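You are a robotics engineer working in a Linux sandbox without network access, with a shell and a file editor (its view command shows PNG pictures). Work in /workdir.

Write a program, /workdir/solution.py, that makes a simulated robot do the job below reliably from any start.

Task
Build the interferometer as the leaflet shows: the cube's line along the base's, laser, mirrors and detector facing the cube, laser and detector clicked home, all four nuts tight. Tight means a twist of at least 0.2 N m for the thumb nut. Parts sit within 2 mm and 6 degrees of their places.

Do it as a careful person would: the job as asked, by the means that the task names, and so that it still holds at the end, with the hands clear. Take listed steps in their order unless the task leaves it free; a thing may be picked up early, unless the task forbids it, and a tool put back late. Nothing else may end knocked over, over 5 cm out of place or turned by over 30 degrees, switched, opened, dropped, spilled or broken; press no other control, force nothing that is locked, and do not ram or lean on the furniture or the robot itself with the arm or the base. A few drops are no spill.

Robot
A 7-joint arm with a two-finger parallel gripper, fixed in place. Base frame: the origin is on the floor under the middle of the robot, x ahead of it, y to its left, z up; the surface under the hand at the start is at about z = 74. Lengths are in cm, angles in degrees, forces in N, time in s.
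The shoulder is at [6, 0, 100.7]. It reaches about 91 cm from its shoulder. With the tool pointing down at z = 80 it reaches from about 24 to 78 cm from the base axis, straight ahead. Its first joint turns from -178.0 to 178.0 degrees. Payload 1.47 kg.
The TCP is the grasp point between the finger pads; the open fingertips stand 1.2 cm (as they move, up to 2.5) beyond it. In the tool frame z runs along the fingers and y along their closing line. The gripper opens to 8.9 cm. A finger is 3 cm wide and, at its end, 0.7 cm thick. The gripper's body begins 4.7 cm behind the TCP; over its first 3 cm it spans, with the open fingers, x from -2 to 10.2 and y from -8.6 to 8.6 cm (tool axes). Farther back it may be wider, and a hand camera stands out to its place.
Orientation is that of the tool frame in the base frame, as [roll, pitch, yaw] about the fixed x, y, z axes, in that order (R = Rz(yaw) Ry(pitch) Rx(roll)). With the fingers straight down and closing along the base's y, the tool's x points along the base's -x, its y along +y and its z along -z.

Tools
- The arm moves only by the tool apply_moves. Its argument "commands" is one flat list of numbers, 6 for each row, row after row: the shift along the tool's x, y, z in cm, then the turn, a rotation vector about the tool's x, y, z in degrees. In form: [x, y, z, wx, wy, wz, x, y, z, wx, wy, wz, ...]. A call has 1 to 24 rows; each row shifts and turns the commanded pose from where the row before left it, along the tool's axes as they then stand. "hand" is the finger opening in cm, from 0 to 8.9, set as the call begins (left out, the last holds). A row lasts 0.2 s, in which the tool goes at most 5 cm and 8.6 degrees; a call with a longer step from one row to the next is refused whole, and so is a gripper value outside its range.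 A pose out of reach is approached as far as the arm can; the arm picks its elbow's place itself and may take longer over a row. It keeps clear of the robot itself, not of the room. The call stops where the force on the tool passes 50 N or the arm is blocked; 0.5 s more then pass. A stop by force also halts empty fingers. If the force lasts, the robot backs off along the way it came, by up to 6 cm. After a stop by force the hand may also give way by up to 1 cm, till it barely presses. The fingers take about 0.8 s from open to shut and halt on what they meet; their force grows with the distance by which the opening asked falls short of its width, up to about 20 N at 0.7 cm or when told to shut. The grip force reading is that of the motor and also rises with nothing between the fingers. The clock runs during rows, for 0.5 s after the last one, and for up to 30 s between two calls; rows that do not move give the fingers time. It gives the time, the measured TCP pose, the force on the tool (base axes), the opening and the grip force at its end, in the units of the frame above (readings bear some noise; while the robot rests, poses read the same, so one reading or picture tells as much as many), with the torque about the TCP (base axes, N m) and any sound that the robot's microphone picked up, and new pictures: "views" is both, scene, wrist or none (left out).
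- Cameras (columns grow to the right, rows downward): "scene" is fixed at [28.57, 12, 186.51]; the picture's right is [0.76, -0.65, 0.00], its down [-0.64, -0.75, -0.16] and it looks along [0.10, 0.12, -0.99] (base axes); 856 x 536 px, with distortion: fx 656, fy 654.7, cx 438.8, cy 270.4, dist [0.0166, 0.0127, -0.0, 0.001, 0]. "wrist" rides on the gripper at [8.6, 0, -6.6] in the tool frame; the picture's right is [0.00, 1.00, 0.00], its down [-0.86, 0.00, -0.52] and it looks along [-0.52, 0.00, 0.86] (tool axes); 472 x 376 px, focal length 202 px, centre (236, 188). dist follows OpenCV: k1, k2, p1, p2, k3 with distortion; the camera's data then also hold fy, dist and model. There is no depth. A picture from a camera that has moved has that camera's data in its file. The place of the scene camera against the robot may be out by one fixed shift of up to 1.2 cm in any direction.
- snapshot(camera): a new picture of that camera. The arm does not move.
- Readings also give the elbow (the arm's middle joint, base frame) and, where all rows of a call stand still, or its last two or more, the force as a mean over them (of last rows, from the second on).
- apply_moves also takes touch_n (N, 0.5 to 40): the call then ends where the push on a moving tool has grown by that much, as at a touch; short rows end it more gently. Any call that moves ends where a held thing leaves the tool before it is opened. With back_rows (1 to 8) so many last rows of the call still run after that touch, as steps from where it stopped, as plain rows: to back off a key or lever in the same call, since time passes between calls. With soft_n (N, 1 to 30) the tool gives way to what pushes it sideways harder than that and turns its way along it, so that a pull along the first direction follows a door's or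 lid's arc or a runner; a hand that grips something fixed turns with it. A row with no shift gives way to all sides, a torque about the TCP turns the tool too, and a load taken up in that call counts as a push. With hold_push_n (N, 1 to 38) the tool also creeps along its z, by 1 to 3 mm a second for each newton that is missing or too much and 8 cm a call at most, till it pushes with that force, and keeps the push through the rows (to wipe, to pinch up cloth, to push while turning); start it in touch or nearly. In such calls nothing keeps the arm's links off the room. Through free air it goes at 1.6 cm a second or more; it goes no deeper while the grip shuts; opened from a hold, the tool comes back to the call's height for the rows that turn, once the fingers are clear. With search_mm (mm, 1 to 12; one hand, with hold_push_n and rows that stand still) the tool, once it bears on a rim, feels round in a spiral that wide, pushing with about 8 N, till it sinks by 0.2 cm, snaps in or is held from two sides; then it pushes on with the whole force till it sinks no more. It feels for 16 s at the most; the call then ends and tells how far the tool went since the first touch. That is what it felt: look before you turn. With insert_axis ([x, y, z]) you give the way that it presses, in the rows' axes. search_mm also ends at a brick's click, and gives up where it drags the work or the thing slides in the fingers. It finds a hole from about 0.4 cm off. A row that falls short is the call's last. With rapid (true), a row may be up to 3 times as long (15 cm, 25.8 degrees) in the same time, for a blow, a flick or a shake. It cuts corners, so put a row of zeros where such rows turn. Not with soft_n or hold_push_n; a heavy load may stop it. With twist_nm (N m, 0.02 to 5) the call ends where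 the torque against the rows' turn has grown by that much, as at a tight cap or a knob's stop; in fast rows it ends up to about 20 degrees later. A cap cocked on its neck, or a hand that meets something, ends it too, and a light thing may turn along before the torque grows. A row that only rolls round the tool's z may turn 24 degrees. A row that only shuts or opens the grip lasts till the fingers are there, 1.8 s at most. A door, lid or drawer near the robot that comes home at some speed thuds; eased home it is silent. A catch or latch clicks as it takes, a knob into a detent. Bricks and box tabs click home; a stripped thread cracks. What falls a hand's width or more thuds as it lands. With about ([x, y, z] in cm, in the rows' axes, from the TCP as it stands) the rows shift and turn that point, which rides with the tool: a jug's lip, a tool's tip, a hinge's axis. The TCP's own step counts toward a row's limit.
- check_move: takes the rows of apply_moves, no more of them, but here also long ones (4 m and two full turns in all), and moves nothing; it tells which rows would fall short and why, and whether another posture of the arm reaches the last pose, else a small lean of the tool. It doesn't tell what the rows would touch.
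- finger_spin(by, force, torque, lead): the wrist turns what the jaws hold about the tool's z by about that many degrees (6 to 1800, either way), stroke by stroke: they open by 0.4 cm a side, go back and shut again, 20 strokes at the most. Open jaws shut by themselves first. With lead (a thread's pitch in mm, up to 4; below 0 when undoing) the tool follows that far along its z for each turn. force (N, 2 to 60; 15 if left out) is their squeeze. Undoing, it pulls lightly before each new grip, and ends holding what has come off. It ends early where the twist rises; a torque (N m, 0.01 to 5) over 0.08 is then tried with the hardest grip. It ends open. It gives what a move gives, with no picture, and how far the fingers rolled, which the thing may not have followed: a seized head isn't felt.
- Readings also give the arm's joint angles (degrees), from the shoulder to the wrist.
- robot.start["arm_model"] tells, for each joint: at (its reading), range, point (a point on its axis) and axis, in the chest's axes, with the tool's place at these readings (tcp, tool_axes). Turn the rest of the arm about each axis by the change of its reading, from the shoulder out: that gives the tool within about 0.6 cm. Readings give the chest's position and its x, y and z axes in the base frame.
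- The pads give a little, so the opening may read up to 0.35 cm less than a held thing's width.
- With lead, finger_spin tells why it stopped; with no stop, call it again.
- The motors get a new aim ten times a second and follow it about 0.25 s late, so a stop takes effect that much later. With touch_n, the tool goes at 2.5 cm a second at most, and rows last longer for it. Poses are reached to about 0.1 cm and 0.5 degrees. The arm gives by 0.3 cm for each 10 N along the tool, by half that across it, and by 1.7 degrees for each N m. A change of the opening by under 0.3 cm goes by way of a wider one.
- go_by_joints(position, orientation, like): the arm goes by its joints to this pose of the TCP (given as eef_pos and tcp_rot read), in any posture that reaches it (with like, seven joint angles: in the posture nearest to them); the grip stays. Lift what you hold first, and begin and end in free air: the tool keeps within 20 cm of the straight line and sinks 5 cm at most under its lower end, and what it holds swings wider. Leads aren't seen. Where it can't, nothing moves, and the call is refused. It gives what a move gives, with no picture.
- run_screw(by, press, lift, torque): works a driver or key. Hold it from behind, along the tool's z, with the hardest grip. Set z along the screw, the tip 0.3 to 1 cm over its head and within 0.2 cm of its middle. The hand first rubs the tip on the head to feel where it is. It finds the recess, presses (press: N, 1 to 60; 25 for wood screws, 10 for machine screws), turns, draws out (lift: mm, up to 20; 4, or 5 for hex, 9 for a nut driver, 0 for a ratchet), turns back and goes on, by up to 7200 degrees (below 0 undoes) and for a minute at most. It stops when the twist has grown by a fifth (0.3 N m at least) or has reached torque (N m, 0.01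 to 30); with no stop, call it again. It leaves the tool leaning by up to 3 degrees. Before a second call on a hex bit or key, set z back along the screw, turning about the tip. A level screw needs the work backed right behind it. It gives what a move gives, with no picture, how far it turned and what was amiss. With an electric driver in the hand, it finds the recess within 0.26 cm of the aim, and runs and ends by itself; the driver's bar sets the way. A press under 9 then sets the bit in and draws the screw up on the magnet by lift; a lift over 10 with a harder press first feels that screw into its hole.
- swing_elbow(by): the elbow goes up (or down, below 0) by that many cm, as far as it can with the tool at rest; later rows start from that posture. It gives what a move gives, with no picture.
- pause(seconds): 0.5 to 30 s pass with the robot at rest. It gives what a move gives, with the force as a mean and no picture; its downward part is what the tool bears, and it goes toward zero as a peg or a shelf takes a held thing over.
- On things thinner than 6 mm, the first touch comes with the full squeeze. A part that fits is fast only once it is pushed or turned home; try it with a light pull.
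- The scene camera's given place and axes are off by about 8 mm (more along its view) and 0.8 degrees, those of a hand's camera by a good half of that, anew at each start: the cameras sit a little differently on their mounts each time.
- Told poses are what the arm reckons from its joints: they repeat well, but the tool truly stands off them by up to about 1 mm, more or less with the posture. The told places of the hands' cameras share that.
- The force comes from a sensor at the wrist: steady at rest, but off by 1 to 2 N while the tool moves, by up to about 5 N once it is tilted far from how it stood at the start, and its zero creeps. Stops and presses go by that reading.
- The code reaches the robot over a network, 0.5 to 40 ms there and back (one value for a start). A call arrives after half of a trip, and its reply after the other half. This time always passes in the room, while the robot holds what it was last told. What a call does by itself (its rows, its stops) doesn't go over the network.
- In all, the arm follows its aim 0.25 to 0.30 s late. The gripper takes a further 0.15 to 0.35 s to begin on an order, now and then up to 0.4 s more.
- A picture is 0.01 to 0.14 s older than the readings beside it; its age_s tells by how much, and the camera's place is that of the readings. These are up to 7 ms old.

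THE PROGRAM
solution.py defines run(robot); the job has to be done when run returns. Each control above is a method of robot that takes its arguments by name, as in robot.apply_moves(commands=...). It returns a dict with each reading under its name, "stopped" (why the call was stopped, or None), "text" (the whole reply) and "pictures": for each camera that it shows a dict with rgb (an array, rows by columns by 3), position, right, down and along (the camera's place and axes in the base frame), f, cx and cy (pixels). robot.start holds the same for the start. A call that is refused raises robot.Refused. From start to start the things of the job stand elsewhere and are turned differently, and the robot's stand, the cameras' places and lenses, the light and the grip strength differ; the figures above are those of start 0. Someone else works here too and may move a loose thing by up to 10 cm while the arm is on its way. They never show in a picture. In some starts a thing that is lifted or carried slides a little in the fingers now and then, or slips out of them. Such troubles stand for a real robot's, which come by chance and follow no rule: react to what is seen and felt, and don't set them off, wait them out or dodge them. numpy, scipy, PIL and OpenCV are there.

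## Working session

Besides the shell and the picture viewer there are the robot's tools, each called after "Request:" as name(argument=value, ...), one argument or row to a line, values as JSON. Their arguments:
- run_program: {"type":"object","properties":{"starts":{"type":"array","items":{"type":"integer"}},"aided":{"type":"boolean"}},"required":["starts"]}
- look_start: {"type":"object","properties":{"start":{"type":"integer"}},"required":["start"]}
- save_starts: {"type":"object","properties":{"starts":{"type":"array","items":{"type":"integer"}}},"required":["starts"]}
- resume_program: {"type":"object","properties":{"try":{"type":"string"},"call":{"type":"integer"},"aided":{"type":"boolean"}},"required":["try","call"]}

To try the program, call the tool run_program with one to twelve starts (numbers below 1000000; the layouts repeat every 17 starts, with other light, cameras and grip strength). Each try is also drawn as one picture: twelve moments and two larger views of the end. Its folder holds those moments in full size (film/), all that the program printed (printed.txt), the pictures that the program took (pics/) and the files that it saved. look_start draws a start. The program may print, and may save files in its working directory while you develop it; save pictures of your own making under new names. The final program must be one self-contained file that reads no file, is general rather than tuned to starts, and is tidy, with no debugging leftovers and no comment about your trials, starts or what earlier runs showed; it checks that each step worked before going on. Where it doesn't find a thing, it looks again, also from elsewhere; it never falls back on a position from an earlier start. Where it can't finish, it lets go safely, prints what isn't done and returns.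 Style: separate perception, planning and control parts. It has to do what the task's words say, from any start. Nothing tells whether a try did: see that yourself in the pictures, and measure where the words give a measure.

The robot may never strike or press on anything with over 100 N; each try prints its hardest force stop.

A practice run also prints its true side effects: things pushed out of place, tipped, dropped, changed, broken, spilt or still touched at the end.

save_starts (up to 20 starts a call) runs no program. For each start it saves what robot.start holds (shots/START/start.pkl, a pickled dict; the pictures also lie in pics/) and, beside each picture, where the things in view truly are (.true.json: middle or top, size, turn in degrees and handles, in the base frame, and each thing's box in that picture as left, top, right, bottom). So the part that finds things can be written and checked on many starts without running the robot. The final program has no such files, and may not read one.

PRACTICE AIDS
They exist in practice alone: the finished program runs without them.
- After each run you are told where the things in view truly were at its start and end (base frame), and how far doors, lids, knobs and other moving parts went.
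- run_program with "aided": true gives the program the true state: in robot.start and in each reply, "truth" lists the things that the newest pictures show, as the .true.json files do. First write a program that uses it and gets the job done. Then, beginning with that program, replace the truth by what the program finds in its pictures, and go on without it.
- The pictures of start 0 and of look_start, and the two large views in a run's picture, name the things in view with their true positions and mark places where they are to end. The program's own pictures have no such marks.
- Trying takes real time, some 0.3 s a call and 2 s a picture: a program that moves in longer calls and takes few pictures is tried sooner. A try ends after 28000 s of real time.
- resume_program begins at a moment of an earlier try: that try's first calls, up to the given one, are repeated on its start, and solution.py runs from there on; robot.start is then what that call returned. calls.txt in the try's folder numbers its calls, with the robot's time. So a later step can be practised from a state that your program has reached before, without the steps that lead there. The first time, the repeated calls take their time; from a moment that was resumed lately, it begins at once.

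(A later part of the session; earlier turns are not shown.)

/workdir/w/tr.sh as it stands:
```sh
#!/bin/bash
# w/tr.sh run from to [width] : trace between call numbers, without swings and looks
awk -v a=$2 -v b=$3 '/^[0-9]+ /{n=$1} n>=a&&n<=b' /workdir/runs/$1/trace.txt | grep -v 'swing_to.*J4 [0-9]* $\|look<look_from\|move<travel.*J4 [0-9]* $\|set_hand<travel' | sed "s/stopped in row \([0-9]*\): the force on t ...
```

Request:
run_program(
  starts=[37,38,40,41],
)

```text
start 37: the program ran to its end; ended at 1911 s after 731 calls; force stops 0; side effects: none; picture: runs/015_start37/film.png
truly, at the start (base frame, cm): beam splitter cube middle [28.2, 0.9, 75.1], turned 8.0 degrees; aperture slide middle [52.6, 8.2, 75.4], turned -160.0 degrees; lens slide middle [47.4, 7.3, 75.4], turned 10.0 degrees; mirror mount middle [25.7, 19.4, 75.4], turned 102.0 degrees; mirror mount middle [58.2, -13.7, 75.4], turned 29.0 degrees; wave plate slide middle [32.7, -18.2, 75.4], turned 103.0 degrees; filter slide middle [26.4, 29.6, 75.4], turned 3.0 degrees; drying cartridge middle [31.5, 11.9, 76.1], turned 144.0 degrees; housing wall middle [61.9, 24.6, 75.8], turned -22.0 degrees; clear lid middle [51.8, -40.5, 75.3], turned -94.0 degrees; corner sleeve middle [34.3, -1.7, 75.8], turned -85.0 degrees; corner sleeve middle [30.5, -33.5, 76.2], turned -23.0 degrees; corner sleeve middle [31.6, -13.4, 75.8], turned 161.0 degrees; corner sleeve middle [26.5, -21.4, 75.8], turned -152.0 degrees; laser module middle [34.1, -6.7, 75.3], turned -14.0 degrees; detector module middle [31.7, 7.4, 76.2], turned 1.0 degrees
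truly, at the end (base frame, cm): beam splitter cube middle [46.3, -12.5, 76.9], turned 90.0 degrees; aperture slide middle [46.2, -5.9, 77.2], turned 91.0 degrees; lens slide middle [46.2, -8.5, 77.2], turned -89.0 degrees; mirror mount middle [52.3, -12.4, 77.2], turned 1.0 degrees; mirror mount middle [46.3, -17.5, 77.2], turned -90.0 degrees; wave plate slide middle [49.4, -12.5, 77.2], turned 0.0 degrees; filter slide middle [43.0, -12.5, 77.2], turned -179.0 degrees; drying cartridge middle [50.9, -4.4, 77.1], turned 117.0 degrees; housing wall middle [46.3, -9.9, 77.2], turned -89.0 degrees; clear lid middle [46.3, -9.9, 80.4], turned -89.0 degrees; corner sleeve middle [38.9, 0.8, 77.2], turned -79.0 degrees; corner sleeve middle [53.5, 0.9, 77.2], turned 24.0 degrees; corner sleeve middle [39.0, -20.8, 77.2], turned 163.0 degrees; corner sleeve middle [53.7, -20.6, 77.2], turned -154.0 degrees; laser module middle [46.2, -2.7, 77.1], turned -90.0 degrees; detector module middle [40.4, -12.6, 77.2], turned -90.0 degrees
[731] ==== end done 20 t 1910 real 2032

start 38: the program ran to its end; ended at 2723 s after 1057 calls; force stops 0; side effects: none; picture: runs/015_start38/film.png
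truly, at the start (base frame, cm): beam splitter cube middle [45.1, 12.5, 75.1], turned 125.0 degrees; aperture slide middle [39.8, 23.3, 75.4], turned -11.0 degrees; lens slide middle [39.8, 35.6, 75.4], turned 135.0 degrees; mirror mount middle [60.1, 26.1, 74.9], turned 70.0 degrees; mirror mount middle [45.4, 6.3, 75.4], turned 131.0 degrees; wave plate slide middle [58.4, 48.9, 75.4], turned 90.0 degrees; filter slide middle [45.5, 49.2, 75.4], turned 4.0 degrees; drying cartridge middle [41.8, 20.9, 75.1], turned 84.0 degrees; housing wall middle [81.4, 30.7, 75.8], turned 3.0 degrees; clear lid middle [68.6, -26.7, 75.3], turned -91.0 degrees; corner sleeve middle [47.5, -7.0, 75.8], turned 67.0 degrees; corner sleeve middle [73.6, 2.3, 75.8], turned 34.0 degrees; corner sleeve middle [50.8, -32.6, 76.2], turned -121.0 degrees; corner sleeve middle [63.0, -45.3, 75.8], turned -83.0 degrees; laser module middle [52.3, 48.9, 75.3], turned -132.0 degrees; detector module middle [73.7, 7.3, 75.4], turned 37.0 degrees
truly, at the end (base frame, cm): beam splitter cube middle [61.4, -2.6, 76.9], turned -89.0 degrees; aperture slide middle [61.3, 4.0, 77.2], turned -89.0 degrees; lens slide middle [61.4, 1.4, 77.2], turned -90.0 degrees; mirror mount middle [67.4, -2.5, 77.2], turned 1.0 degrees; mirror mount middle [61.4, -7.5, 77.2], turned -90.0 degrees; wave plate slide middle [64.5, -2.6, 77.2], turned 1.0 degrees; filter slide middle [58.1, -2.6, 77.2], turned 0.0 degrees; drying cartridge middle [66.0, 5.6, 77.1], turned -40.0 degrees; housing wall middle [61.3, 0.0, 77.2], turned 90.0 degrees; clear lid middle [61.4, 0.0, 80.4], turned -90.0 degrees; corner sleeve middle [54.0, 10.8, 77.2], turned 174.0 degrees; corner sleeve middle [68.5, 10.9, 77.2], turned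 -50.0 degrees; corner sleeve middle [68.8, -10.7, 77.2], turned -84.0 degrees; laser module middle [61.3, 7.2, 77.1], turned -90.0 degrees; detector module middle [55.5, -2.6, 77.2], turned -89.0 degrees; thumb nut middle [54.1, -10.8, 80.2], turned 38.0 degrees
[143 s2] no clear way for the arm.
[536 s9] a swing ended early: the held thing left the tool; the commanded pose 
[838 s16] the nut did not come tight: the arm has no room for the strokes.
[844 s16] the nut could not be lifted.
[1005 s19] the nut did not come tight: it turns too hard, or the strokes slip, at
[1011 s19] the nut could not be lifted.
[1026 s19] the nut did not come tight: it turns too hard, or the strokes slip, at
[1056] ==== end done 20 t 2723 real 2979

start 40: the program ran to its end; ended at 1298 s after 682 calls; force stops 0; side effects: none; picture: runs/015_start40/film.png
truly, at the start (base frame, cm): beam splitter cube middle [36.3, 25.9, 75.1], turned -129.0 degrees; aperture slide middle [39.7, 5.0, 75.4], turned -68.0 degrees; lens slide middle [53.7, 38.6, 75.4], turned -138.0 degrees; mirror mount middle [40.8, 14.2, 74.9], turned -10.0 degrees; mirror mount middle [71.7, 3.9, 75.4], turned 66.0 degrees; wave plate slide middle [43.5, -5.2, 75.4], turned -102.0 degrees; filter slide middle [40.3, 31.2, 76.2], turned -166.0 degrees; drying cartridge middle [54.0, 31.1, 75.1], turned 98.0 degrees; housing wall middle [65.1, 29.6, 75.8], turned -85.0 degrees; clear lid middle [66.4, -30.0, 75.3], turned 85.0 degrees; corner sleeve middle [35.4, -25.7, 75.8], turned -140.0 degrees; corner sleeve middle [44.0, 4.6, 75.8], turned 179.0 degrees; corner sleeve middle [53.1, -47.3, 75.8], turned -163.0 degrees; corner sleeve middle [53.0, -34.9, 75.8], turned 129.0 degrees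; laser module middle [45.0, 46.5, 75.3], turned 158.0 degrees; detector module middle [52.4, 20.9, 75.8], turned -172.0 degrees
truly, at the end (base frame, cm): mirror mount middle [62.5, -2.6, 77.2], turned 0.0 degrees; wave plate slide middle [43.5, -5.2, 75.4], turned -102.0 degrees; filter slide middle [40.3, 31.2, 76.2], turned -166.0 degrees; drying cartridge middle [54.0, 31.1, 75.1], turned 98.0 degrees; housing wall middle [64.6, 28.3, 75.8], turned -84.0 degrees; clear lid middle [66.4, -30.0, 75.3], turned 85.0 degrees; corner sleeve middle [35.4, -25.7, 75.8], turned -140.0 degrees; corner sleeve middle [44.0, 4.6, 75.8], turned 179.0 degrees; corner sleeve middle [53.1, -47.3, 75.8], turned -163.0 degrees; corner sleeve middle [53.0, -34.9, 75.8], turned 129.0 degrees; thumb nut middle [45.7, -32.8, 75.1], turned -71.0 degrees; thumb nut middle [53.6, -19.4, 74.7], turned -89.0 degrees; thumb nut middle [41.6, -18.6, 75.1], turned -28.0 degrees; pocketed optics board middle [45.0, 29.0, 74.6], turned -90.0 degrees; interferometer base middle [56.5, 0.0, 77.3], turned -90.0 degrees
[204 s2] the fingers met something on their way to the mirror.
[402 s5] the fingers met something on their way to the lens.
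[481 s7] the cartridge is no longer where it was.
[497 s7] the cartridge is no longer where it was.
[507 s7] no way to take hold of the cartridge.
[577 s7] no way to take hold of the cartridge.
[681 s7] LOST the cartridge could not be built in
[682] ==== end done 7 t 1298 real 1284

start 41: the program ran to its end; ended at 2305 s after 848 calls; force stops 0; side effects: none; picture: runs/015_start41/film.png
truly, at the start (base frame, cm): beam splitter cube middle [11.2, 69.9, 75.1], turned 112.0 degrees; aperture slide middle [38.0, 28.5, 75.4], turned -71.0 degrees; lens slide middle [13.7, 63.9, 75.4], turned 176.0 degrees; mirror mount middle [29.7, 66.2, 75.4], turned -74.0 degrees; mirror mount middle [28.4, 48.6, 76.2], turned -25.0 degrees; wave plate slide middle [42.6, 31.8, 75.4], turned -154.0 degrees; filter slide middle [9.6, 56.4, 75.4], turned -86.0 degrees; drying cartridge middle [19.8, 45.9, 75.3], turned -54.0 degrees; housing wall middle [44.2, 72.9, 75.8], turned -157.0 degrees; clear lid middle [76.6, 23.7, 75.3], turned -47.0 degrees; corner sleeve middle [46.9, 18.5, 75.8], turned -131.0 degrees; corner sleeve middle [48.4, 24.7, 75.8], turned 177.0 degrees; corner sleeve middle [50.6, 17.1, 75.8], turned 125.0 degrees; corner sleeve middle [60.8, 21.5, 76.2], turned 82.0 degrees; laser module middle [23.5, 41.6, 75.3], turned -5.0 degrees; detector module middle [28.2, 37.1, 75.4], turned 4.0 degrees
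truly, at the end (base frame, cm): beam splitter cube middle [55.8, 38.1, 76.9], turned 135.0 degrees; aperture slide middle [51.2, 42.8, 77.2], turned -45.0 degrees; lens slide middle [53.0, 41.0, 77.2], turned -45.0 degrees; mirror mount middle [60.1, 42.3, 77.2], turned 45.0 degrees; mirror mount middle [59.4, 34.6, 77.2], turned -45.0 degrees; wave plate slide middle [58.1, 40.3, 77.2], turned -135.0 degrees; filter slide middle [53.5, 35.8, 77.2], turned -134.0 degrees; drying cartridge middle [53.5, 47.2, 77.1], turned -50.0 degrees; housing wall middle [54.1, 40.0, 77.2], turned 135.0 degrees; clear lid middle [54.1, 40.0, 80.4], turned -45.0 degrees; corner sleeve middle [51.5, 52.8, 77.2], turned -138.0 degrees; corner sleeve middle [41.2, 42.4, 77.2], turned 96.0 degrees; corner sleeve middle [66.8, 37.4, 77.2], turned 143.0 degrees; corner sleeve middle [56.5, 27.1, 77.2], turned 86.0 degrees; laser module middle [49.0, 45.0, 77.1], turned -45.0 degrees; detector module middle [51.7, 33.9, 77.2], turned -45.0 degrees
[542 s14] a move ended early: the pose is out of reach.
[554 s14] a move ended early: the pose is out of reach.
[848] ==== end done 20 t 2305 real 2643
```

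View /workdir/runs/015_start38/film.png

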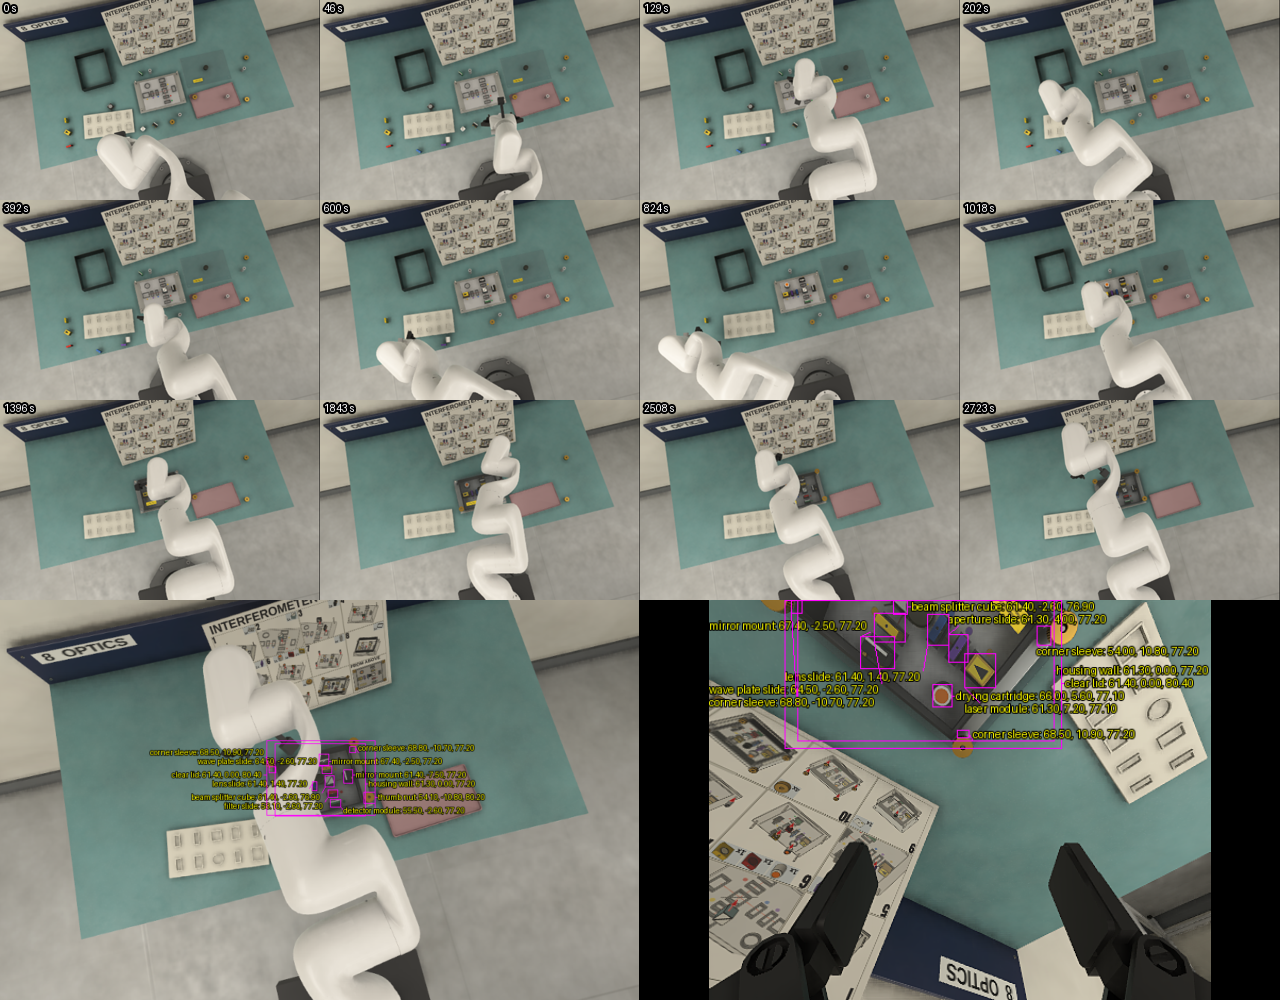

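```bash
cd /workdir; w/tr.sh 015_start38 828 870 330 | grep -v 'hand \[\|# base\|# shift\|match\|back_off' | cut -c1-330 | sed 's/ e \[[^]]*\] \[[^]]*\]//' ; echo; w/tr.sh 015_start38 998 1056 400 | grep 'screw\|nut \|PRINT\|seated\|closed\|plan' | sed 's/ e \[[^]]*\] \[[^]]*\]//'
```

```text
829 1437 glide<move<aim {'touch_n': 8} 1 [54.16,10.88,84.27] F [-0.53,0.05,0.21] [-0.05,-0.08,0.01] w 2.44 J4 121 
830 1438 look<look<check_grip {'views': 'wrist'} 1 [54.15,10.86,84.27] F [-0.36,0.36,0.61] [-0.08,-0.07,0.01] w 2.44 J4 121 
831 1439 glide<move<aim  1 [54.16,10.86,84.27] F [-0.4,0.3,0.5] [-0.04,-0.08,0.01] w 2.44 J4 121 
832 1440 glide<move<aim {'touch_n': 8} 1 [54.17,10.87,83.81] F [-0.6,0.4,0.5] [-0.06,-0.1,0.01] w 2.44 J4 122 
833 1440 look<look<check_grip {'views': 'wrist'} 1 [54.18,10.87,83.81] F [-0.6,0.35,0.42] [-0.03,-0.09,0.01] w 2.44 J4 122 
834 1442 glide<move<aim  1 [54.18,10.88,83.82] F [-0.5,0.1,0.3] [-0.01,-0.09,0.01] w 2.44 J4 122 
835 1444 glide<tighten<insert {'touch_n': 3} 19 [54.19,10.84,82.79] F [-0.3,-0.1,0.7] [-0.02,-0.05,0] w 2.44 J4 122 TOUCH11
   # nut lowered [ 0.01 -0.02  0.58]
836 1510 screw_down<tighten<insert {'by': 1800,'torque': 0.3,'lead': 0.8} 0 [54.17,10.81,82.51] F [-0.1,0.2,0.24] [-0.01,-0.05,0] w 3.64 J4 120 fingers rolled: 1100.0 | strokes: 7
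   # spun [-0.01 -0.05  0.3 ] None
837 1572 screw_down<tighten<insert {'by': 1800,'torque': 0.3,'lead': 0.8} 0 [54.16,10.77,82.28] F [-0.36,0.34,0.14] [-0.01,-0.08,0] w 3.72 J4 120 fingers rolled: 900.0 | strokes: 6
   # spun [-0.02 -0.09  0.07] None
838 1628 screw_down<tighten<insert {'by': 1800,'torque': 0.3,'lead': 0.8} 0 [54.09,10.8,82.12] F [-0.4,0.5,0.5] [-0.07,-0.1,-0.05] w 2.47 J4 116 fingers rolled: 219.0 | strokes: 7 | stopped: the arm has no room for the strokes
   # spun [-0.09 -0.06 -0.09] the arm has no room for the strokes
   # PRINT Trying again: the nut did not come tight: the arm has no room for the strokes.
839 1629 set_hand<set_aside<recover {'hand': 0.0} 1 [54.09,10.8,82.12] F [-0.32,0.4,0.4] [-0.11,0,-0.01] w 2.47 J4 116 
840 1630 glide<set_aside<recover {'touch_n': 7} 6 [54.07,10.79,82.12] F [-1.6,0.4,0.6] [0.05,-0.04,-0.08] w 2.47 J4 115 TOUCH2
841 1631 glide<set_aside<recover {'touch_n': 3} 24 [54.07,10.79,82.12] F [-1.4,0.8,0.6] [-0.01,-0.18,-0.07] w 2.47 J4 115 TOUCH2
842 1632 set_hand<let_go<set_aside {'hand': 3.2} 1 [54.11,10.89,82.12] F [-0.9,0.18,0.54] [-0.02,-0.14,0] w 3.17 J4 115 
   # PRINT Trying again: the nut could not be lifted.
   # plan nut True lean 0 t0 w2.5/3.5 m0.94 [ 0.   -0.    1.84]
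858 1674 look<look<pick {'views': 'wrist'} 1 [54.17,10.77,84.65] F [-0.6,0.39,0.82] [-0.07,-0.08,0.02] w 3.48 J4 121 
   # last look [-0.    0.01  0.  ] 3.6 q0.97 e0.58
859 1676 glide<pick<carry_out {'touch_n': 5} 5 [54.11,10.79,82.27] F [-0.4,0.5,0.8] [-0.07,-0.08,0.02] w 3.48 J4 122 
860 1677 set_hand<pick<carry_out {'hand': 0.0} 1 [54.11,10.81,82.28] F [-0.67,0.28,0.61] [0.04,-0.11,0.05] w 2.44 J4 122 
   # closed 2.44 2.5 27.9 [-0.4,0.3,0.5]
861 1678 look<look<pick {'views': 'wrist'} 1 [54.11,10.81,82.28] F [-0.72,0.38,0.74] [-0.06,-0.11,0.1] w 2.44 J4 122 
862 1679 glide<tighten<insert {'touch_n': 3} 5 [54.12,10.81,82.28] F [-0.1,0.3,1.1] [-0.03,-0.01,0.15] w 2.44 J4 122 TOUCH4
   # nut lowered [-0.06 -0.05  0.07]
863 1724 screw_down<tighten<insert {'by': 1800,'torque': 0.3,'lead': 0.8} 0 [54.1,10.83,82.17] F [-0.46,0.54,0.63] [-0.07,-0.11,0.02] w 3.77 J4 122 fingers rolled: 533.0 | strokes: 5 | stopped: the twist at the wrist rose to the torque asked for
   # spun [-0.08 -0.03 -0.04] the twist at the wrist rose to the torque asked for
864 1725 set_hand<let_go<carry_out {'hand': 3.2} 1 [54.1,10.83,82.17] F [-0.27,0.47,0.67] [-0.07,-0.06,0.03] w 3.25 J4 122 

   # nut lowered [-0.04 -0.05  0.72]
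1002 2375 screw_down<tighten<insert {'by': 1800,'torque': 0.3,'lead': 0.8} 0 [68.68,10.85,82.64] F [-1.35,0,0.87] [0.01,-0.26,0.04] w 3.77 J4 82 fingers rolled: 1080.0 | strokes: 7
1003 2437 screw_down<tighten<insert {'by': 1800,'torque': 0.3,'lead': 0.8} 0 [68.64,10.91,82.48] F [-1.48,0,0.87] [0.02,-0.2,0.03] w 3.77 J4 82 fingers rolled: 900.0 | strokes: 6
1004 2508 screw_down<tighten<insert {'by': 1800,'torque': 0.3,'lead': 0.8} 0 [68.66,10.88,82.32] F [-1.77,0.18,0.89] [-0.02,-0.27,0.03] w 3.77 J4 83 fingers rolled: 459.0 | strokes: 8
1005 2528 screw_down<tighten<insert {'by': 1800,'torque': 0.3,'lead': 0.8} 0 [68.64,10.86,82.13] F [-1.61,-0.29,0.68] [0.06,-0.25,0.03] w 3.72 J4 83 fingers rolled: 90.0 | strokes: 3 | stopped: it turns too hard,or the strokes slip,at about 0.28 N m
   # PRINT Trying again: the nut did not come tight: it turns too hard,or the strokes slip,at about 0.28 N m.
   # PRINT Trying again: the nut could not be lifted.
   # match nut [-10.84   7.25   4.65] t0 q0.95 e0.61 w7.00 [] False
   # plan nut True lean 0 t0 w2.5/3.5 m0.94 [ 0.   -0.    1.84]
   # closed 2.47 2.5 27.6 [-1.9,-0.6,1.9]
   # nut lowered [-0.09 -0.05  0.06]
1026 2622 screw_down<tighten<insert {'by': 1800,'torque': 0.3,'lead': 0.8} 0 [68.69,10.96,82.2] F [-1.53,-0.5,0.83] [0.11,-0.27,0.03] w 3.72 J4 82 fingers rolled: 397.0 | strokes: 8 | stopped: it turns too hard,or the strokes slip,at about 0.28 N m
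   # PRINT Trying again: the nut did not come tight: it turns too hard,or the strokes slip,at about 0.28 N m.
   # PRINT Trying again: the nut could not be lifted.
   # match nut [-10.9    7.18   4.66] t0 q0.95 e0.60 w6.98 [] False
   # plan nut True lean 0 t0 w2.5/3.5 m0.94 [ 0.   -0.    1.84]
   # closed 2.39 2.5 28.2 [-1.0,-0.5,0.9]
   # nut lowered [-0.18  0.03  0.11]
1047 2708 screw_down<tighten<insert {'by': 1800,'torque': 0.3,'lead': 0.8} 0 [68.57,10.94,82.12] F [-1.2,-0.75,0.98] [0.11,-0.21,0.03] w 3.72 J4 83 fingers rolled: 510.0 | strokes: 8 | stopped: the twist at the wrist rose to the torque asked for
   # seated? [ 0.08 -0.08  0.06] 0.5 t0.5 proud 0.06 ['0.60','0.60','0.59','0.20']
```

```bash
cd /workdir && w/tr.sh 015_start40 100 520 200 | grep -A0 'plan\|PRINT\|put down\|last look\|closed\|match \(mirr\|cart\|lens\).* False\|pick<carry.*TOUCH' | sed 's/ e \[[^]]*\] \[[^]]*\]//' | grep -v 'match.* q0.[01]' | cut -c1-150 | head -90
```

```text
   # match mirror [-14.34 -15.49  -0.73] t79 q0.55 e0.55 w5.51 ['cartridge 3.95','sleeve 2.30'] False
   # plan mirror False lean 5 t79 w2.6/3.6 m1.27 [2.33 0.   0.47]
--
   # last look [-0.05 -0.01 -0.  ] 0.3 q0.80 e0.66
--
   # closed 2.59 2.6 20.6 [-0.5,0,-0.3]
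--
   # put down [ 0.04 -0.02  3.18] [-0.6,-0.1,0.9] True
--
   # match mirror [-22.83   7.94  -0.45] t180 q0.30 e0.39 w2.08 [] False
   # match mirror [-20.53   2.3    0.16] t180 q0.31 e0.28 w1.88 [] False
   # match mirror [-20.53   2.3    0.16] t180 q0.31 e0.28 w1.88 [] False
   # plan mirror False lean 30 t180 w2.6/3.6 m0.47 [ 1.64  0.   -2.05]
--
   # last look [ 0.01 -0.26 -0.  ] 2.9 q0.32 e0.59
--
   # closed 2.59 2.6 20.6 [-0.3,-0.2,-0.3]
--
   # put down [0.06 0.03 2.31] [-0.4,0.2,0.2] True
--
   # match mirror [-23.07   7.04  -0.75] t79 q0.60 e0.48 w5.41 ['cartridge 2.41'] False
   # match mirror [-19.67   2.99   0.18] t89 q0.30 e0.11 w1.60 [] False
   # plan mirror False lean 6 t79 w2.6/3.6 m1.72 [ 2.05 -0.    0.39]
--
   # last look [ 0.05  0.02 -0.  ] 0.4 q0.41 e0.51
--
   # closed 2.59 2.6 20.5 [-0.3,0.2,-0.3]
--
   # put down [ 0.02 -0.02 -0.01] [-0.6,0,-0.3] True
--
   # match mirror [-23.39   7.21  -0.7 ] t79 q0.60 e0.53 w5.84 ['cartridge 3.16','sleeve 2.24'] False
   # match mirror [-19.87   2.94   0.19] t180 q0.25 e0.16 w1.38 [] False
   # plan mirror False lean 55 t79 w2.6/3.6 m-1.44 [1.99 0.   1.63]
--
   # last look [ 0.07  0.05 -0.  ] 0.5 q0.70 e0.52
202 353 glide<pick<carry_out {'touch_n': 5} 8 [61.39,22.9,78.05] F [0.0,0.3,0.5] [0.0,-0.09,0.01] w 3.57 J4 131 TOUCH8
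--
   # PRINT Trying again: the fingers met something on their way to the mirror.
   # match mirror [-23.39   7.21  -0.71] t79 q0.60 e0.53 w5.78 ['cartridge 3.36','sleeve 2.24'] False
   # match mirror [-19.57   2.65   0.13] t101 q0.28 e0.15 w1.62 [] False
   # plan mirror False lean 11 t79 w2.8/3.8 m1.46 [ 2.11 -0.33  0.  ]
--
   # last look [-0.01  0.01  0.  ] 0.5 q0.77 e0.55
--
   # closed 2.8 2.8 20.9 [-0.5,0,-0.6]
--
   # put down [ 0.04 -0.02  0.2 ] [-0.5,-0.2,0] True
--
   # match mirror [-29.32   8.35  -0.75] t78 q0.58 e0.59 w5.80 ['cartridge 3.17'] False
   # plan mirror False lean 31 t78 w2.6/3.6 m-0.82 [ 2.14 -0.    1.74]
--
   # last look [-0.08  0.12 -0.  ] 0.7 q0.47 e0.52
--
   # closed 2.62 2.6 20.6 [-0.2,0.2,-0.4]
--
   # put down [0.01 0.02 0.53] [-0.6,0,-1.1] True
--
   # match mirror [-23.2    6.93  -0.4 ] t0 q0.43 e0.52 w3.54 [] False
   # match mirror [-19.69  15.1    0.11] t93 q0.35 e0.15 w2.61 [] False
   # plan mirror True lean 0 t0 w2.6/3.6 m1.71 [-0.    0.    1.94]
--
   # last look [-0.01 -0.05 -0.  ] 0.7 q0.75 e0.65
--
   # closed 2.59 2.6 20.9 [-0.8,0.4,-0.6]
--
   # plan detector False lean 21 t21 w2.6/3.6 m0.73 [-0.01  0.    1.93]
--
   # last look [-0.02  0.   -0.  ] 1.3 q0.51 e0.62
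--
   # closed 2.59 2.6 20.5 [-0.6,0.2,2.5]
--
   # put down [-0.01 -0.01  0.14] [-0.3,0.1,-0.2] True
--
   # plan detector True lean 0 t0 w2.6/3.6 m1.28 [-0.   -0.    1.94]
--
   # last look [ 0.08 -0.02 -0.  ] 0.6 q0.58 e0.70
--
   # closed 2.59 2.6 20.8 [-0.6,0.2,-0.9]
--
   # plan laser True lean 1 t2 w2.0/3.0 m1.93 [-0.06  0.    2.31]
--
   # last look [ 0.03 -0.01 -0.  ] 0.4 q0.88 e0.55
--
   # closed 1.99 2.0 20.5 [-0.4,0.1,0]
--
   # match lens [-38.64  -2.46  -0.39] t0 q0.83 e0.62 w4.93 [] False
   # plan lens True lean 0 t0 w2.4/3.4 m1.18 [-0.    0.    2.54]
--
   # last look [-0.01 -0.02 -0.  ] 0.6 q0.87 e0.73
400 697 glide<pick<carry_out {'touch_n': 5} 9 [53.75,38.52,79.26] F [-1.3,0,0.6] [-0.04,-0.13,-0.02] w 3.39 J4 91 TOUCH8
```

```bash
cd /workdir && ls && wc -l src/*.py && cat build.sh
```

```text
__pycache__
build.sh
data
dev
pics
runs
shots
solution.py
src
start0
w
   115 src/00_head.py
   187 src/10_shapes.py
   225 src/12_kit.py
   232 src/20_view.py
   201 src/22_fit.py
    91 src/24_base.py
   253 src/26_survey.py
    87 src/30_kin.py
    57 src/32_clear.py
   330 src/34_grasp.py
   113 src/40_arm.py
   180 src/45_pilot.py
   248 src/50_build.py
    14 src/60_run.py
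  2333 total
#!/bin/bash
# ./build.sh STOP [run_dir step] [experiment.py] : development build
cd /workdir; cat src/*.py dev/main.py > solution.py
echo "STOP=${1:-99}; RESUME=None; EXPERIMENT=None" >> solution.py
if [ -n "$2" ] && [ "$2" != - ]; then python3 -c "
import pickle,base64,sys
d=pickle.load(open('$2/log.pkl','rb'))['states'][$3]; print('resume at call',d['call'],file=sys.stderr); print('RESUME=',base64.b64encode(pickle.dumps(d)))" >> solution.py; fi
[ -n "$4" ] && cat $4 >> solution.py
python3 -m py_compile solution.py
```

```bash
cd /workdir && cat src/50_build.py
```

```text
class Handler:
    """Picks things up, carries them, and sets them down or in."""

    def __init__(self, pilot, world):
        self.pilot, self.arm, self.planner, self.world = pilot, pilot.arm, pilot.planner, world

    def pick(self, transfer):
        """Takes hold of the thing, after a last look that it still lies there."""
        arm, world, thing, grasp = self.arm, self.world, transfer.thing, transfer.grasp
        tool = thing.pose @ grasp.tool
        self.pilot.travel(tool.shifted(-tool.R[:, 2] * self.planner.approach(thing)), grasp.opening)
        match = refit(thing, [arm.look()], world)
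        debug("last look", match.pose.p - thing.pose.p, f"{match.pose.gap(thing.pose)[1]:.1f} q{match.quality:.2f} e{match.edges:.2f}")
        if match.edges < 0.2 or match.quality + match.edges < 0.4 or match.pose.gap(thing.pose)[0] > 0.35:
            raise Trouble(f"the {thing.kind.name} is no longer where it was")
        if arm.glide(tool, 0.5, touch_n=5):
            world.bumps += [solid.placed(arm.tool) for solid in fingertip_shadows(grasp.opening)]
            self.pilot.back_off()
            raise Trouble(f"the fingers met something on their way to the {thing.kind.name}")
        arm.set_hand(0)
        debug("closed", arm.width, grasp.width, arm.reply["finger_force"], arm.reply["ft_force"])
        if abs(arm.width + 0.05 - grasp.width) > min(0.35, grasp.width / 2):
            arm.set_hand(max(grasp.opening, arm.width + 0.5))
            self.pilot.back_off()
            raise Trouble(f"the fingers did not close on the {thing.kind.name} as they should")
        world.bumps, arm.held = [], transfer
        transfer.seen = find_in_hand(thing, grasp.tool.inv(), arm.look(), world)[0]

    def lift(self):
        """Lifts the held thing straight off where it lay, gently in case it is caught."""
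        held = self.arm.held
        height = HOVER_HEIGHTS[held.thing.kind] if self.world.on_base(held.origin.p) else Planner.LIFT
        self.arm.move(self.arm.aim.raised(height), 0.5, touch_n=7)

    def check_hold(self):
        if not self.arm.holding:
            raise Trouble(f"the {self.arm.held.thing.kind.name} has slipped out")

    def check_grip(self):
        """Makes sure of how the thing sits in the fingers, and returns the picture of it."""
        held, view = self.arm.held, self.arm.look()
        kind = held.thing.kind
        self.check_hold()
        sunk = sunk_in_hand(held.thing, held.seen, view, self.world) if kind in SMALL_KINDS else 0
        if sunk > 0.17:
            slide = Pose(-sunk * view.tool.R[2])
            held.grasp, held.seen = replace(held.grasp, tool=held.grasp.tool @ slide.inv()), slide @ held.seen
        seen, edges = find_in_hand(held.thing, held.seen, view, self.world)
        debug("shift", f"{seen_shift(kind, held.seen, seen):.2f} e{edges:.2f} sunk {sunk:.2f}")
        if edges < 0.2 or (kind in SMALL_KINDS and seen_shift(kind, held.seen, seen) > 0.25):
            raise Trouble(f"the {kind.name} has slid in the fingers")
        if kind not in SMALL_KINDS:
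            held.grasp, held.seen = replace(held.grasp, tool=seen.inv()), seen
        held.thing.pose = view.tool @ held.grasp.tool.inv()
        return view

    def let_go(self):
        """Opens a little and draws the fingers back."""
        arm, held = self.arm, self.arm.held
        held.thing.pose, arm.held = arm.tool @ held.grasp.tool.inv(), None
        arm.set_hand(held.grasp.width + 0.7)
        arm.aim = arm.tool
        self.pilot.back_off()

    def put_down(self):
        """Carries the held thing to its goal on the bench and sets it down there, by touch."""
        arm, held = self.arm, self.arm.held
        self.pilot.travel(held.goal.raised(3) @ held.grasp.tool)
        if not arm.glide(held.goal.raised(1.1) @ held.grasp.tool, 0.4, touch_n=3):
            arm.glide(held.goal.raised(-1) @ held.grasp.tool, 0.1, touch_n=3)
        debug("put down", (arm.tool @ held.grasp.tool.inv()).p - held.goal.p, arm.reply["ft_force"], bool(arm.reply["stopped"]))
        self.check_hold()
        self.let_go()
        held.thing.pose = held.goal

    def aim(self, seat, height):
        """Holds the thing that high over its seat, by what the camera shows; returns the tool's pose when it is home."""
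        arm, held, world = self.arm, self.arm.held, self.world

        def home():
            return nearest_twin(held.thing.kind, world.base.pose @ seat, held.goal) @ held.grasp.tool

        arm.move(home().raised(height), 0.8, touch_n=8)
        if not track_base(world, [self.check_grip()]):
            raise Trouble("the base is not where it was")
        arm.move(home().raised(height), 0.8)
        return home()

    def lower_home(self, home):
        """Goes down by touch, feeling for the way in where the thing catches; returns how high it stays."""
        arm = self.arm
        for tries in range(3):
            if tries:
                arm.press(8, 3)
                debug("searched", arm.tool.p - home.p)
            if not tries or arm.tool.p[2] - home.p[2] > 0.1:
                arm.glide(arm.aim.raised(home.p[2] - arm.aim.p[2] - 0.5), 0.1, touch_n=4)
            debug("lowered", arm.tool.p - home.p, arm.reply["ft_force"])
            self.check_hold()
            if arm.tool.p[2] - home.p[2] < 0.2:
                break
        return arm.tool.p[2] - home.p[2]

    def click_home(self, clicks):
        """Pushes till the catch is heard to take; failing that, tries it with a light pull."""
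        arm = self.arm
        for force in (10, 16, 24):
            if arm.clicks == clicks:
                arm.press(force)
        if arm.clicks == clicks and not arm.glide(arm.tool.raised(0.4), 0.1, touch_n=2.5):
            raise Trouble(f"the {arm.held.thing.kind.name} did not click home")

    def tighten(self, home):
        """Sets the held nut on its thread and runs it down till it is tight."""
        arm = self.arm
        arm.glide(home.raised(-0.25), 0.1, touch_n=3)
        debug("nut lowered", arm.tool.p - home.p)
        for _ in range(2):
            if arm.tool.p[2] - home.p[2] > ENTRY_HEIGHTS[NUT] - 0.2:
                arm.press(5, 3)
                debug("nut searched", arm.tool.p - home.p)
        self.check_hold()
        if arm.tool.p[2] - home.p[2] > ENTRY_HEIGHTS[NUT] - 0.15:
            raise Trouble("the nut did not go onto its stud")
        stopped = None
        for _ in range(6):
            if not stopped and arm.tool.p[2] > home.p[2] - 0.35:
                stopped = arm.screw_down(NUT_TORQUE, NUT_PITCH)
                debug("spun", arm.tool.p - home.p, stopped)
        if not (stopped and "twist" in stopped):
            raise Trouble(f"the nut did not come tight: {stopped or 'it turns freely'}")

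    def insert(self, seat):
        """Brings the held thing home in its seat."""
        held, clicks = self.arm.held, self.arm.clicks
        kind, home = held.thing.kind, held.goal @ held.grasp.tool
        if not held.in_place:
            self.lift()
            self.pilot.travel(home.raised(HOVER_HEIGHTS[kind]))
            self.aim(seat, HOVER_HEIGHTS[kind])
            home = self.aim(seat, ENTRY_HEIGHTS[kind] + 0.5)
        if kind is NUT:
            self.tighten(home)
        elif self.lower_home(home) > (0.2 if ENTRY_HEIGHTS[kind] == RIM else 0.9):     # the others cannot topple
            raise Trouble(f"the {kind.name} did not go into its place")
        if kind in (LASER, DETECTOR):
            self.click_home(clicks)

    def note_fall(self):
        """Notes that the thing has left the fingers about here, and raises the hand off whatever lies below."""
        arm, world, thing = self.arm, self.world, self.arm.held.thing
        p, arm.held = thing.pose.p, None
        thing.pose = level(np.r_[p[:2], world.support(p, thing) + thing.kind.rest_height(np.eye(3))], thing.pose.yaw)
        thing.weight = np.inf
        arm.glide(arm.tool.raised(max(world.table + (13 if thing.kind in SMALL_KINDS else 18) - arm.tool.p[2], 1)), 1.0)

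    def set_aside(self):
        """After a mishap: puts what is still held on the bench, or notes where it fell."""
        arm, held = self.arm, self.arm.held
        arm.set_hand(0)
        arm.aim, thing = arm.tool, held.thing
        thing.pose = arm.tool @ held.grasp.tool.inv()
        if not arm.holding:
            return self.note_fall()
        low = self.world.table + 7 - min(solid.corners[:, 2].min() for solid in thing.solids)
        stopped = low > 0 and arm.glide(arm.tool.raised(low), 0.3, touch_n=7)
        if stopped and "reach" not in stopped:
            if arm.holding:
                arm.glide(arm.tool.raised(-3), 0.1, touch_n=3)
                self.let_go()
            raise Trouble(f"the {thing.kind.name} could not be lifted")
        held.goal, held.final = self.planner.parking(held), False
        return self.put_down()


class Builder:
    """Carries out the leaflet's steps."""

    def __init__(self, arm, world):
        self.arm, self.world, self.planner = arm, world, Planner(arm.kinematics, world)
        pilot = Pilot(arm, self.planner)
        self.scout, self.handler = Scout(pilot, world), Handler(pilot, world)
        self.unchecked = None       # a thing that was put in its seat but not yet looked at there
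        self.done = 0

    def recover(self):
        """Frees the hand after a mishap, and looks whether the base has stayed in its place."""
        if self.arm.held:
            self.handler.set_aside()
            self.scout.check_base(self.scout.pilot.look_round(self.world.base.pose.p, 1, 14))

    def carry_out(self, transfer, seat):
        """One pick and place; where it fails with the thing in hand or untouched, the planner is told."""
        arm, handler = self.arm, self.handler
        debug("plan", transfer.thing.kind.name, transfer.final, f"lean {180 - (transfer.thing.pose @ transfer.grasp.tool).tilt:.0f}",
              f"t{transfer.origin.tilt:.0f} w{transfer.grasp.width:.1f}/{transfer.grasp.opening:.1f} m{transfer.grasp.merit:.2f}", transfer.grasp.tool.p)
        try:
            handler.pick(transfer)
            if transfer.final:
                handler.insert(seat)
                self.unchecked = transfer.thing
                handler.let_go()
            else:
                handler.lift()
                handler.put_down()
        except Trouble:
            if arm.holding or not arm.held:
                self.planner.mishaps.append((transfer.goal if arm.held else transfer.origin) @ transfer.grasp.tool)
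            raise

    def install(self, step):
        """Carries out one of the leaflet's steps, and makes sure of it."""
        kind, seat = STEPS[step]
        self.planner.mishaps = []
        for _ in range(16):
            try:
                self.recover()
                if not self.unchecked:
                    self.carry_out(self.planner.next_transfer(self.scout.locate(kind, seat), seat), seat)
                if self.unchecked:
                    seated, self.unchecked = self.scout.is_seated(self.unchecked, seat), None
                    if seated:
                        return
                    print(f"The {kind.name} does not sit right; taking it up again.")
            except Trouble as trouble:
                print(f"Trying again: {trouble}.")
        raise Lost(f"the {kind.name} could not be built in")

    def build(self):
        if not self.scout.surveys:
            self.scout.survey()
        while self.done < len(STEPS):
            self.install(self.done)
            self.done += 1

    def stand_clear(self):
        """Sets down what is still held and raises the hand well over the bench."""
        arm = self.arm
        for _ in range(4):
            try:
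                if arm.held:
                    self.handler.set_aside()
                arm.glide(self.planner.above(arm.tool, 26, arm.joints, None)[0] or arm.tool.raised(5))
                return
            except Trouble as trouble:
                print(f"While standing clear: {trouble}.")
```

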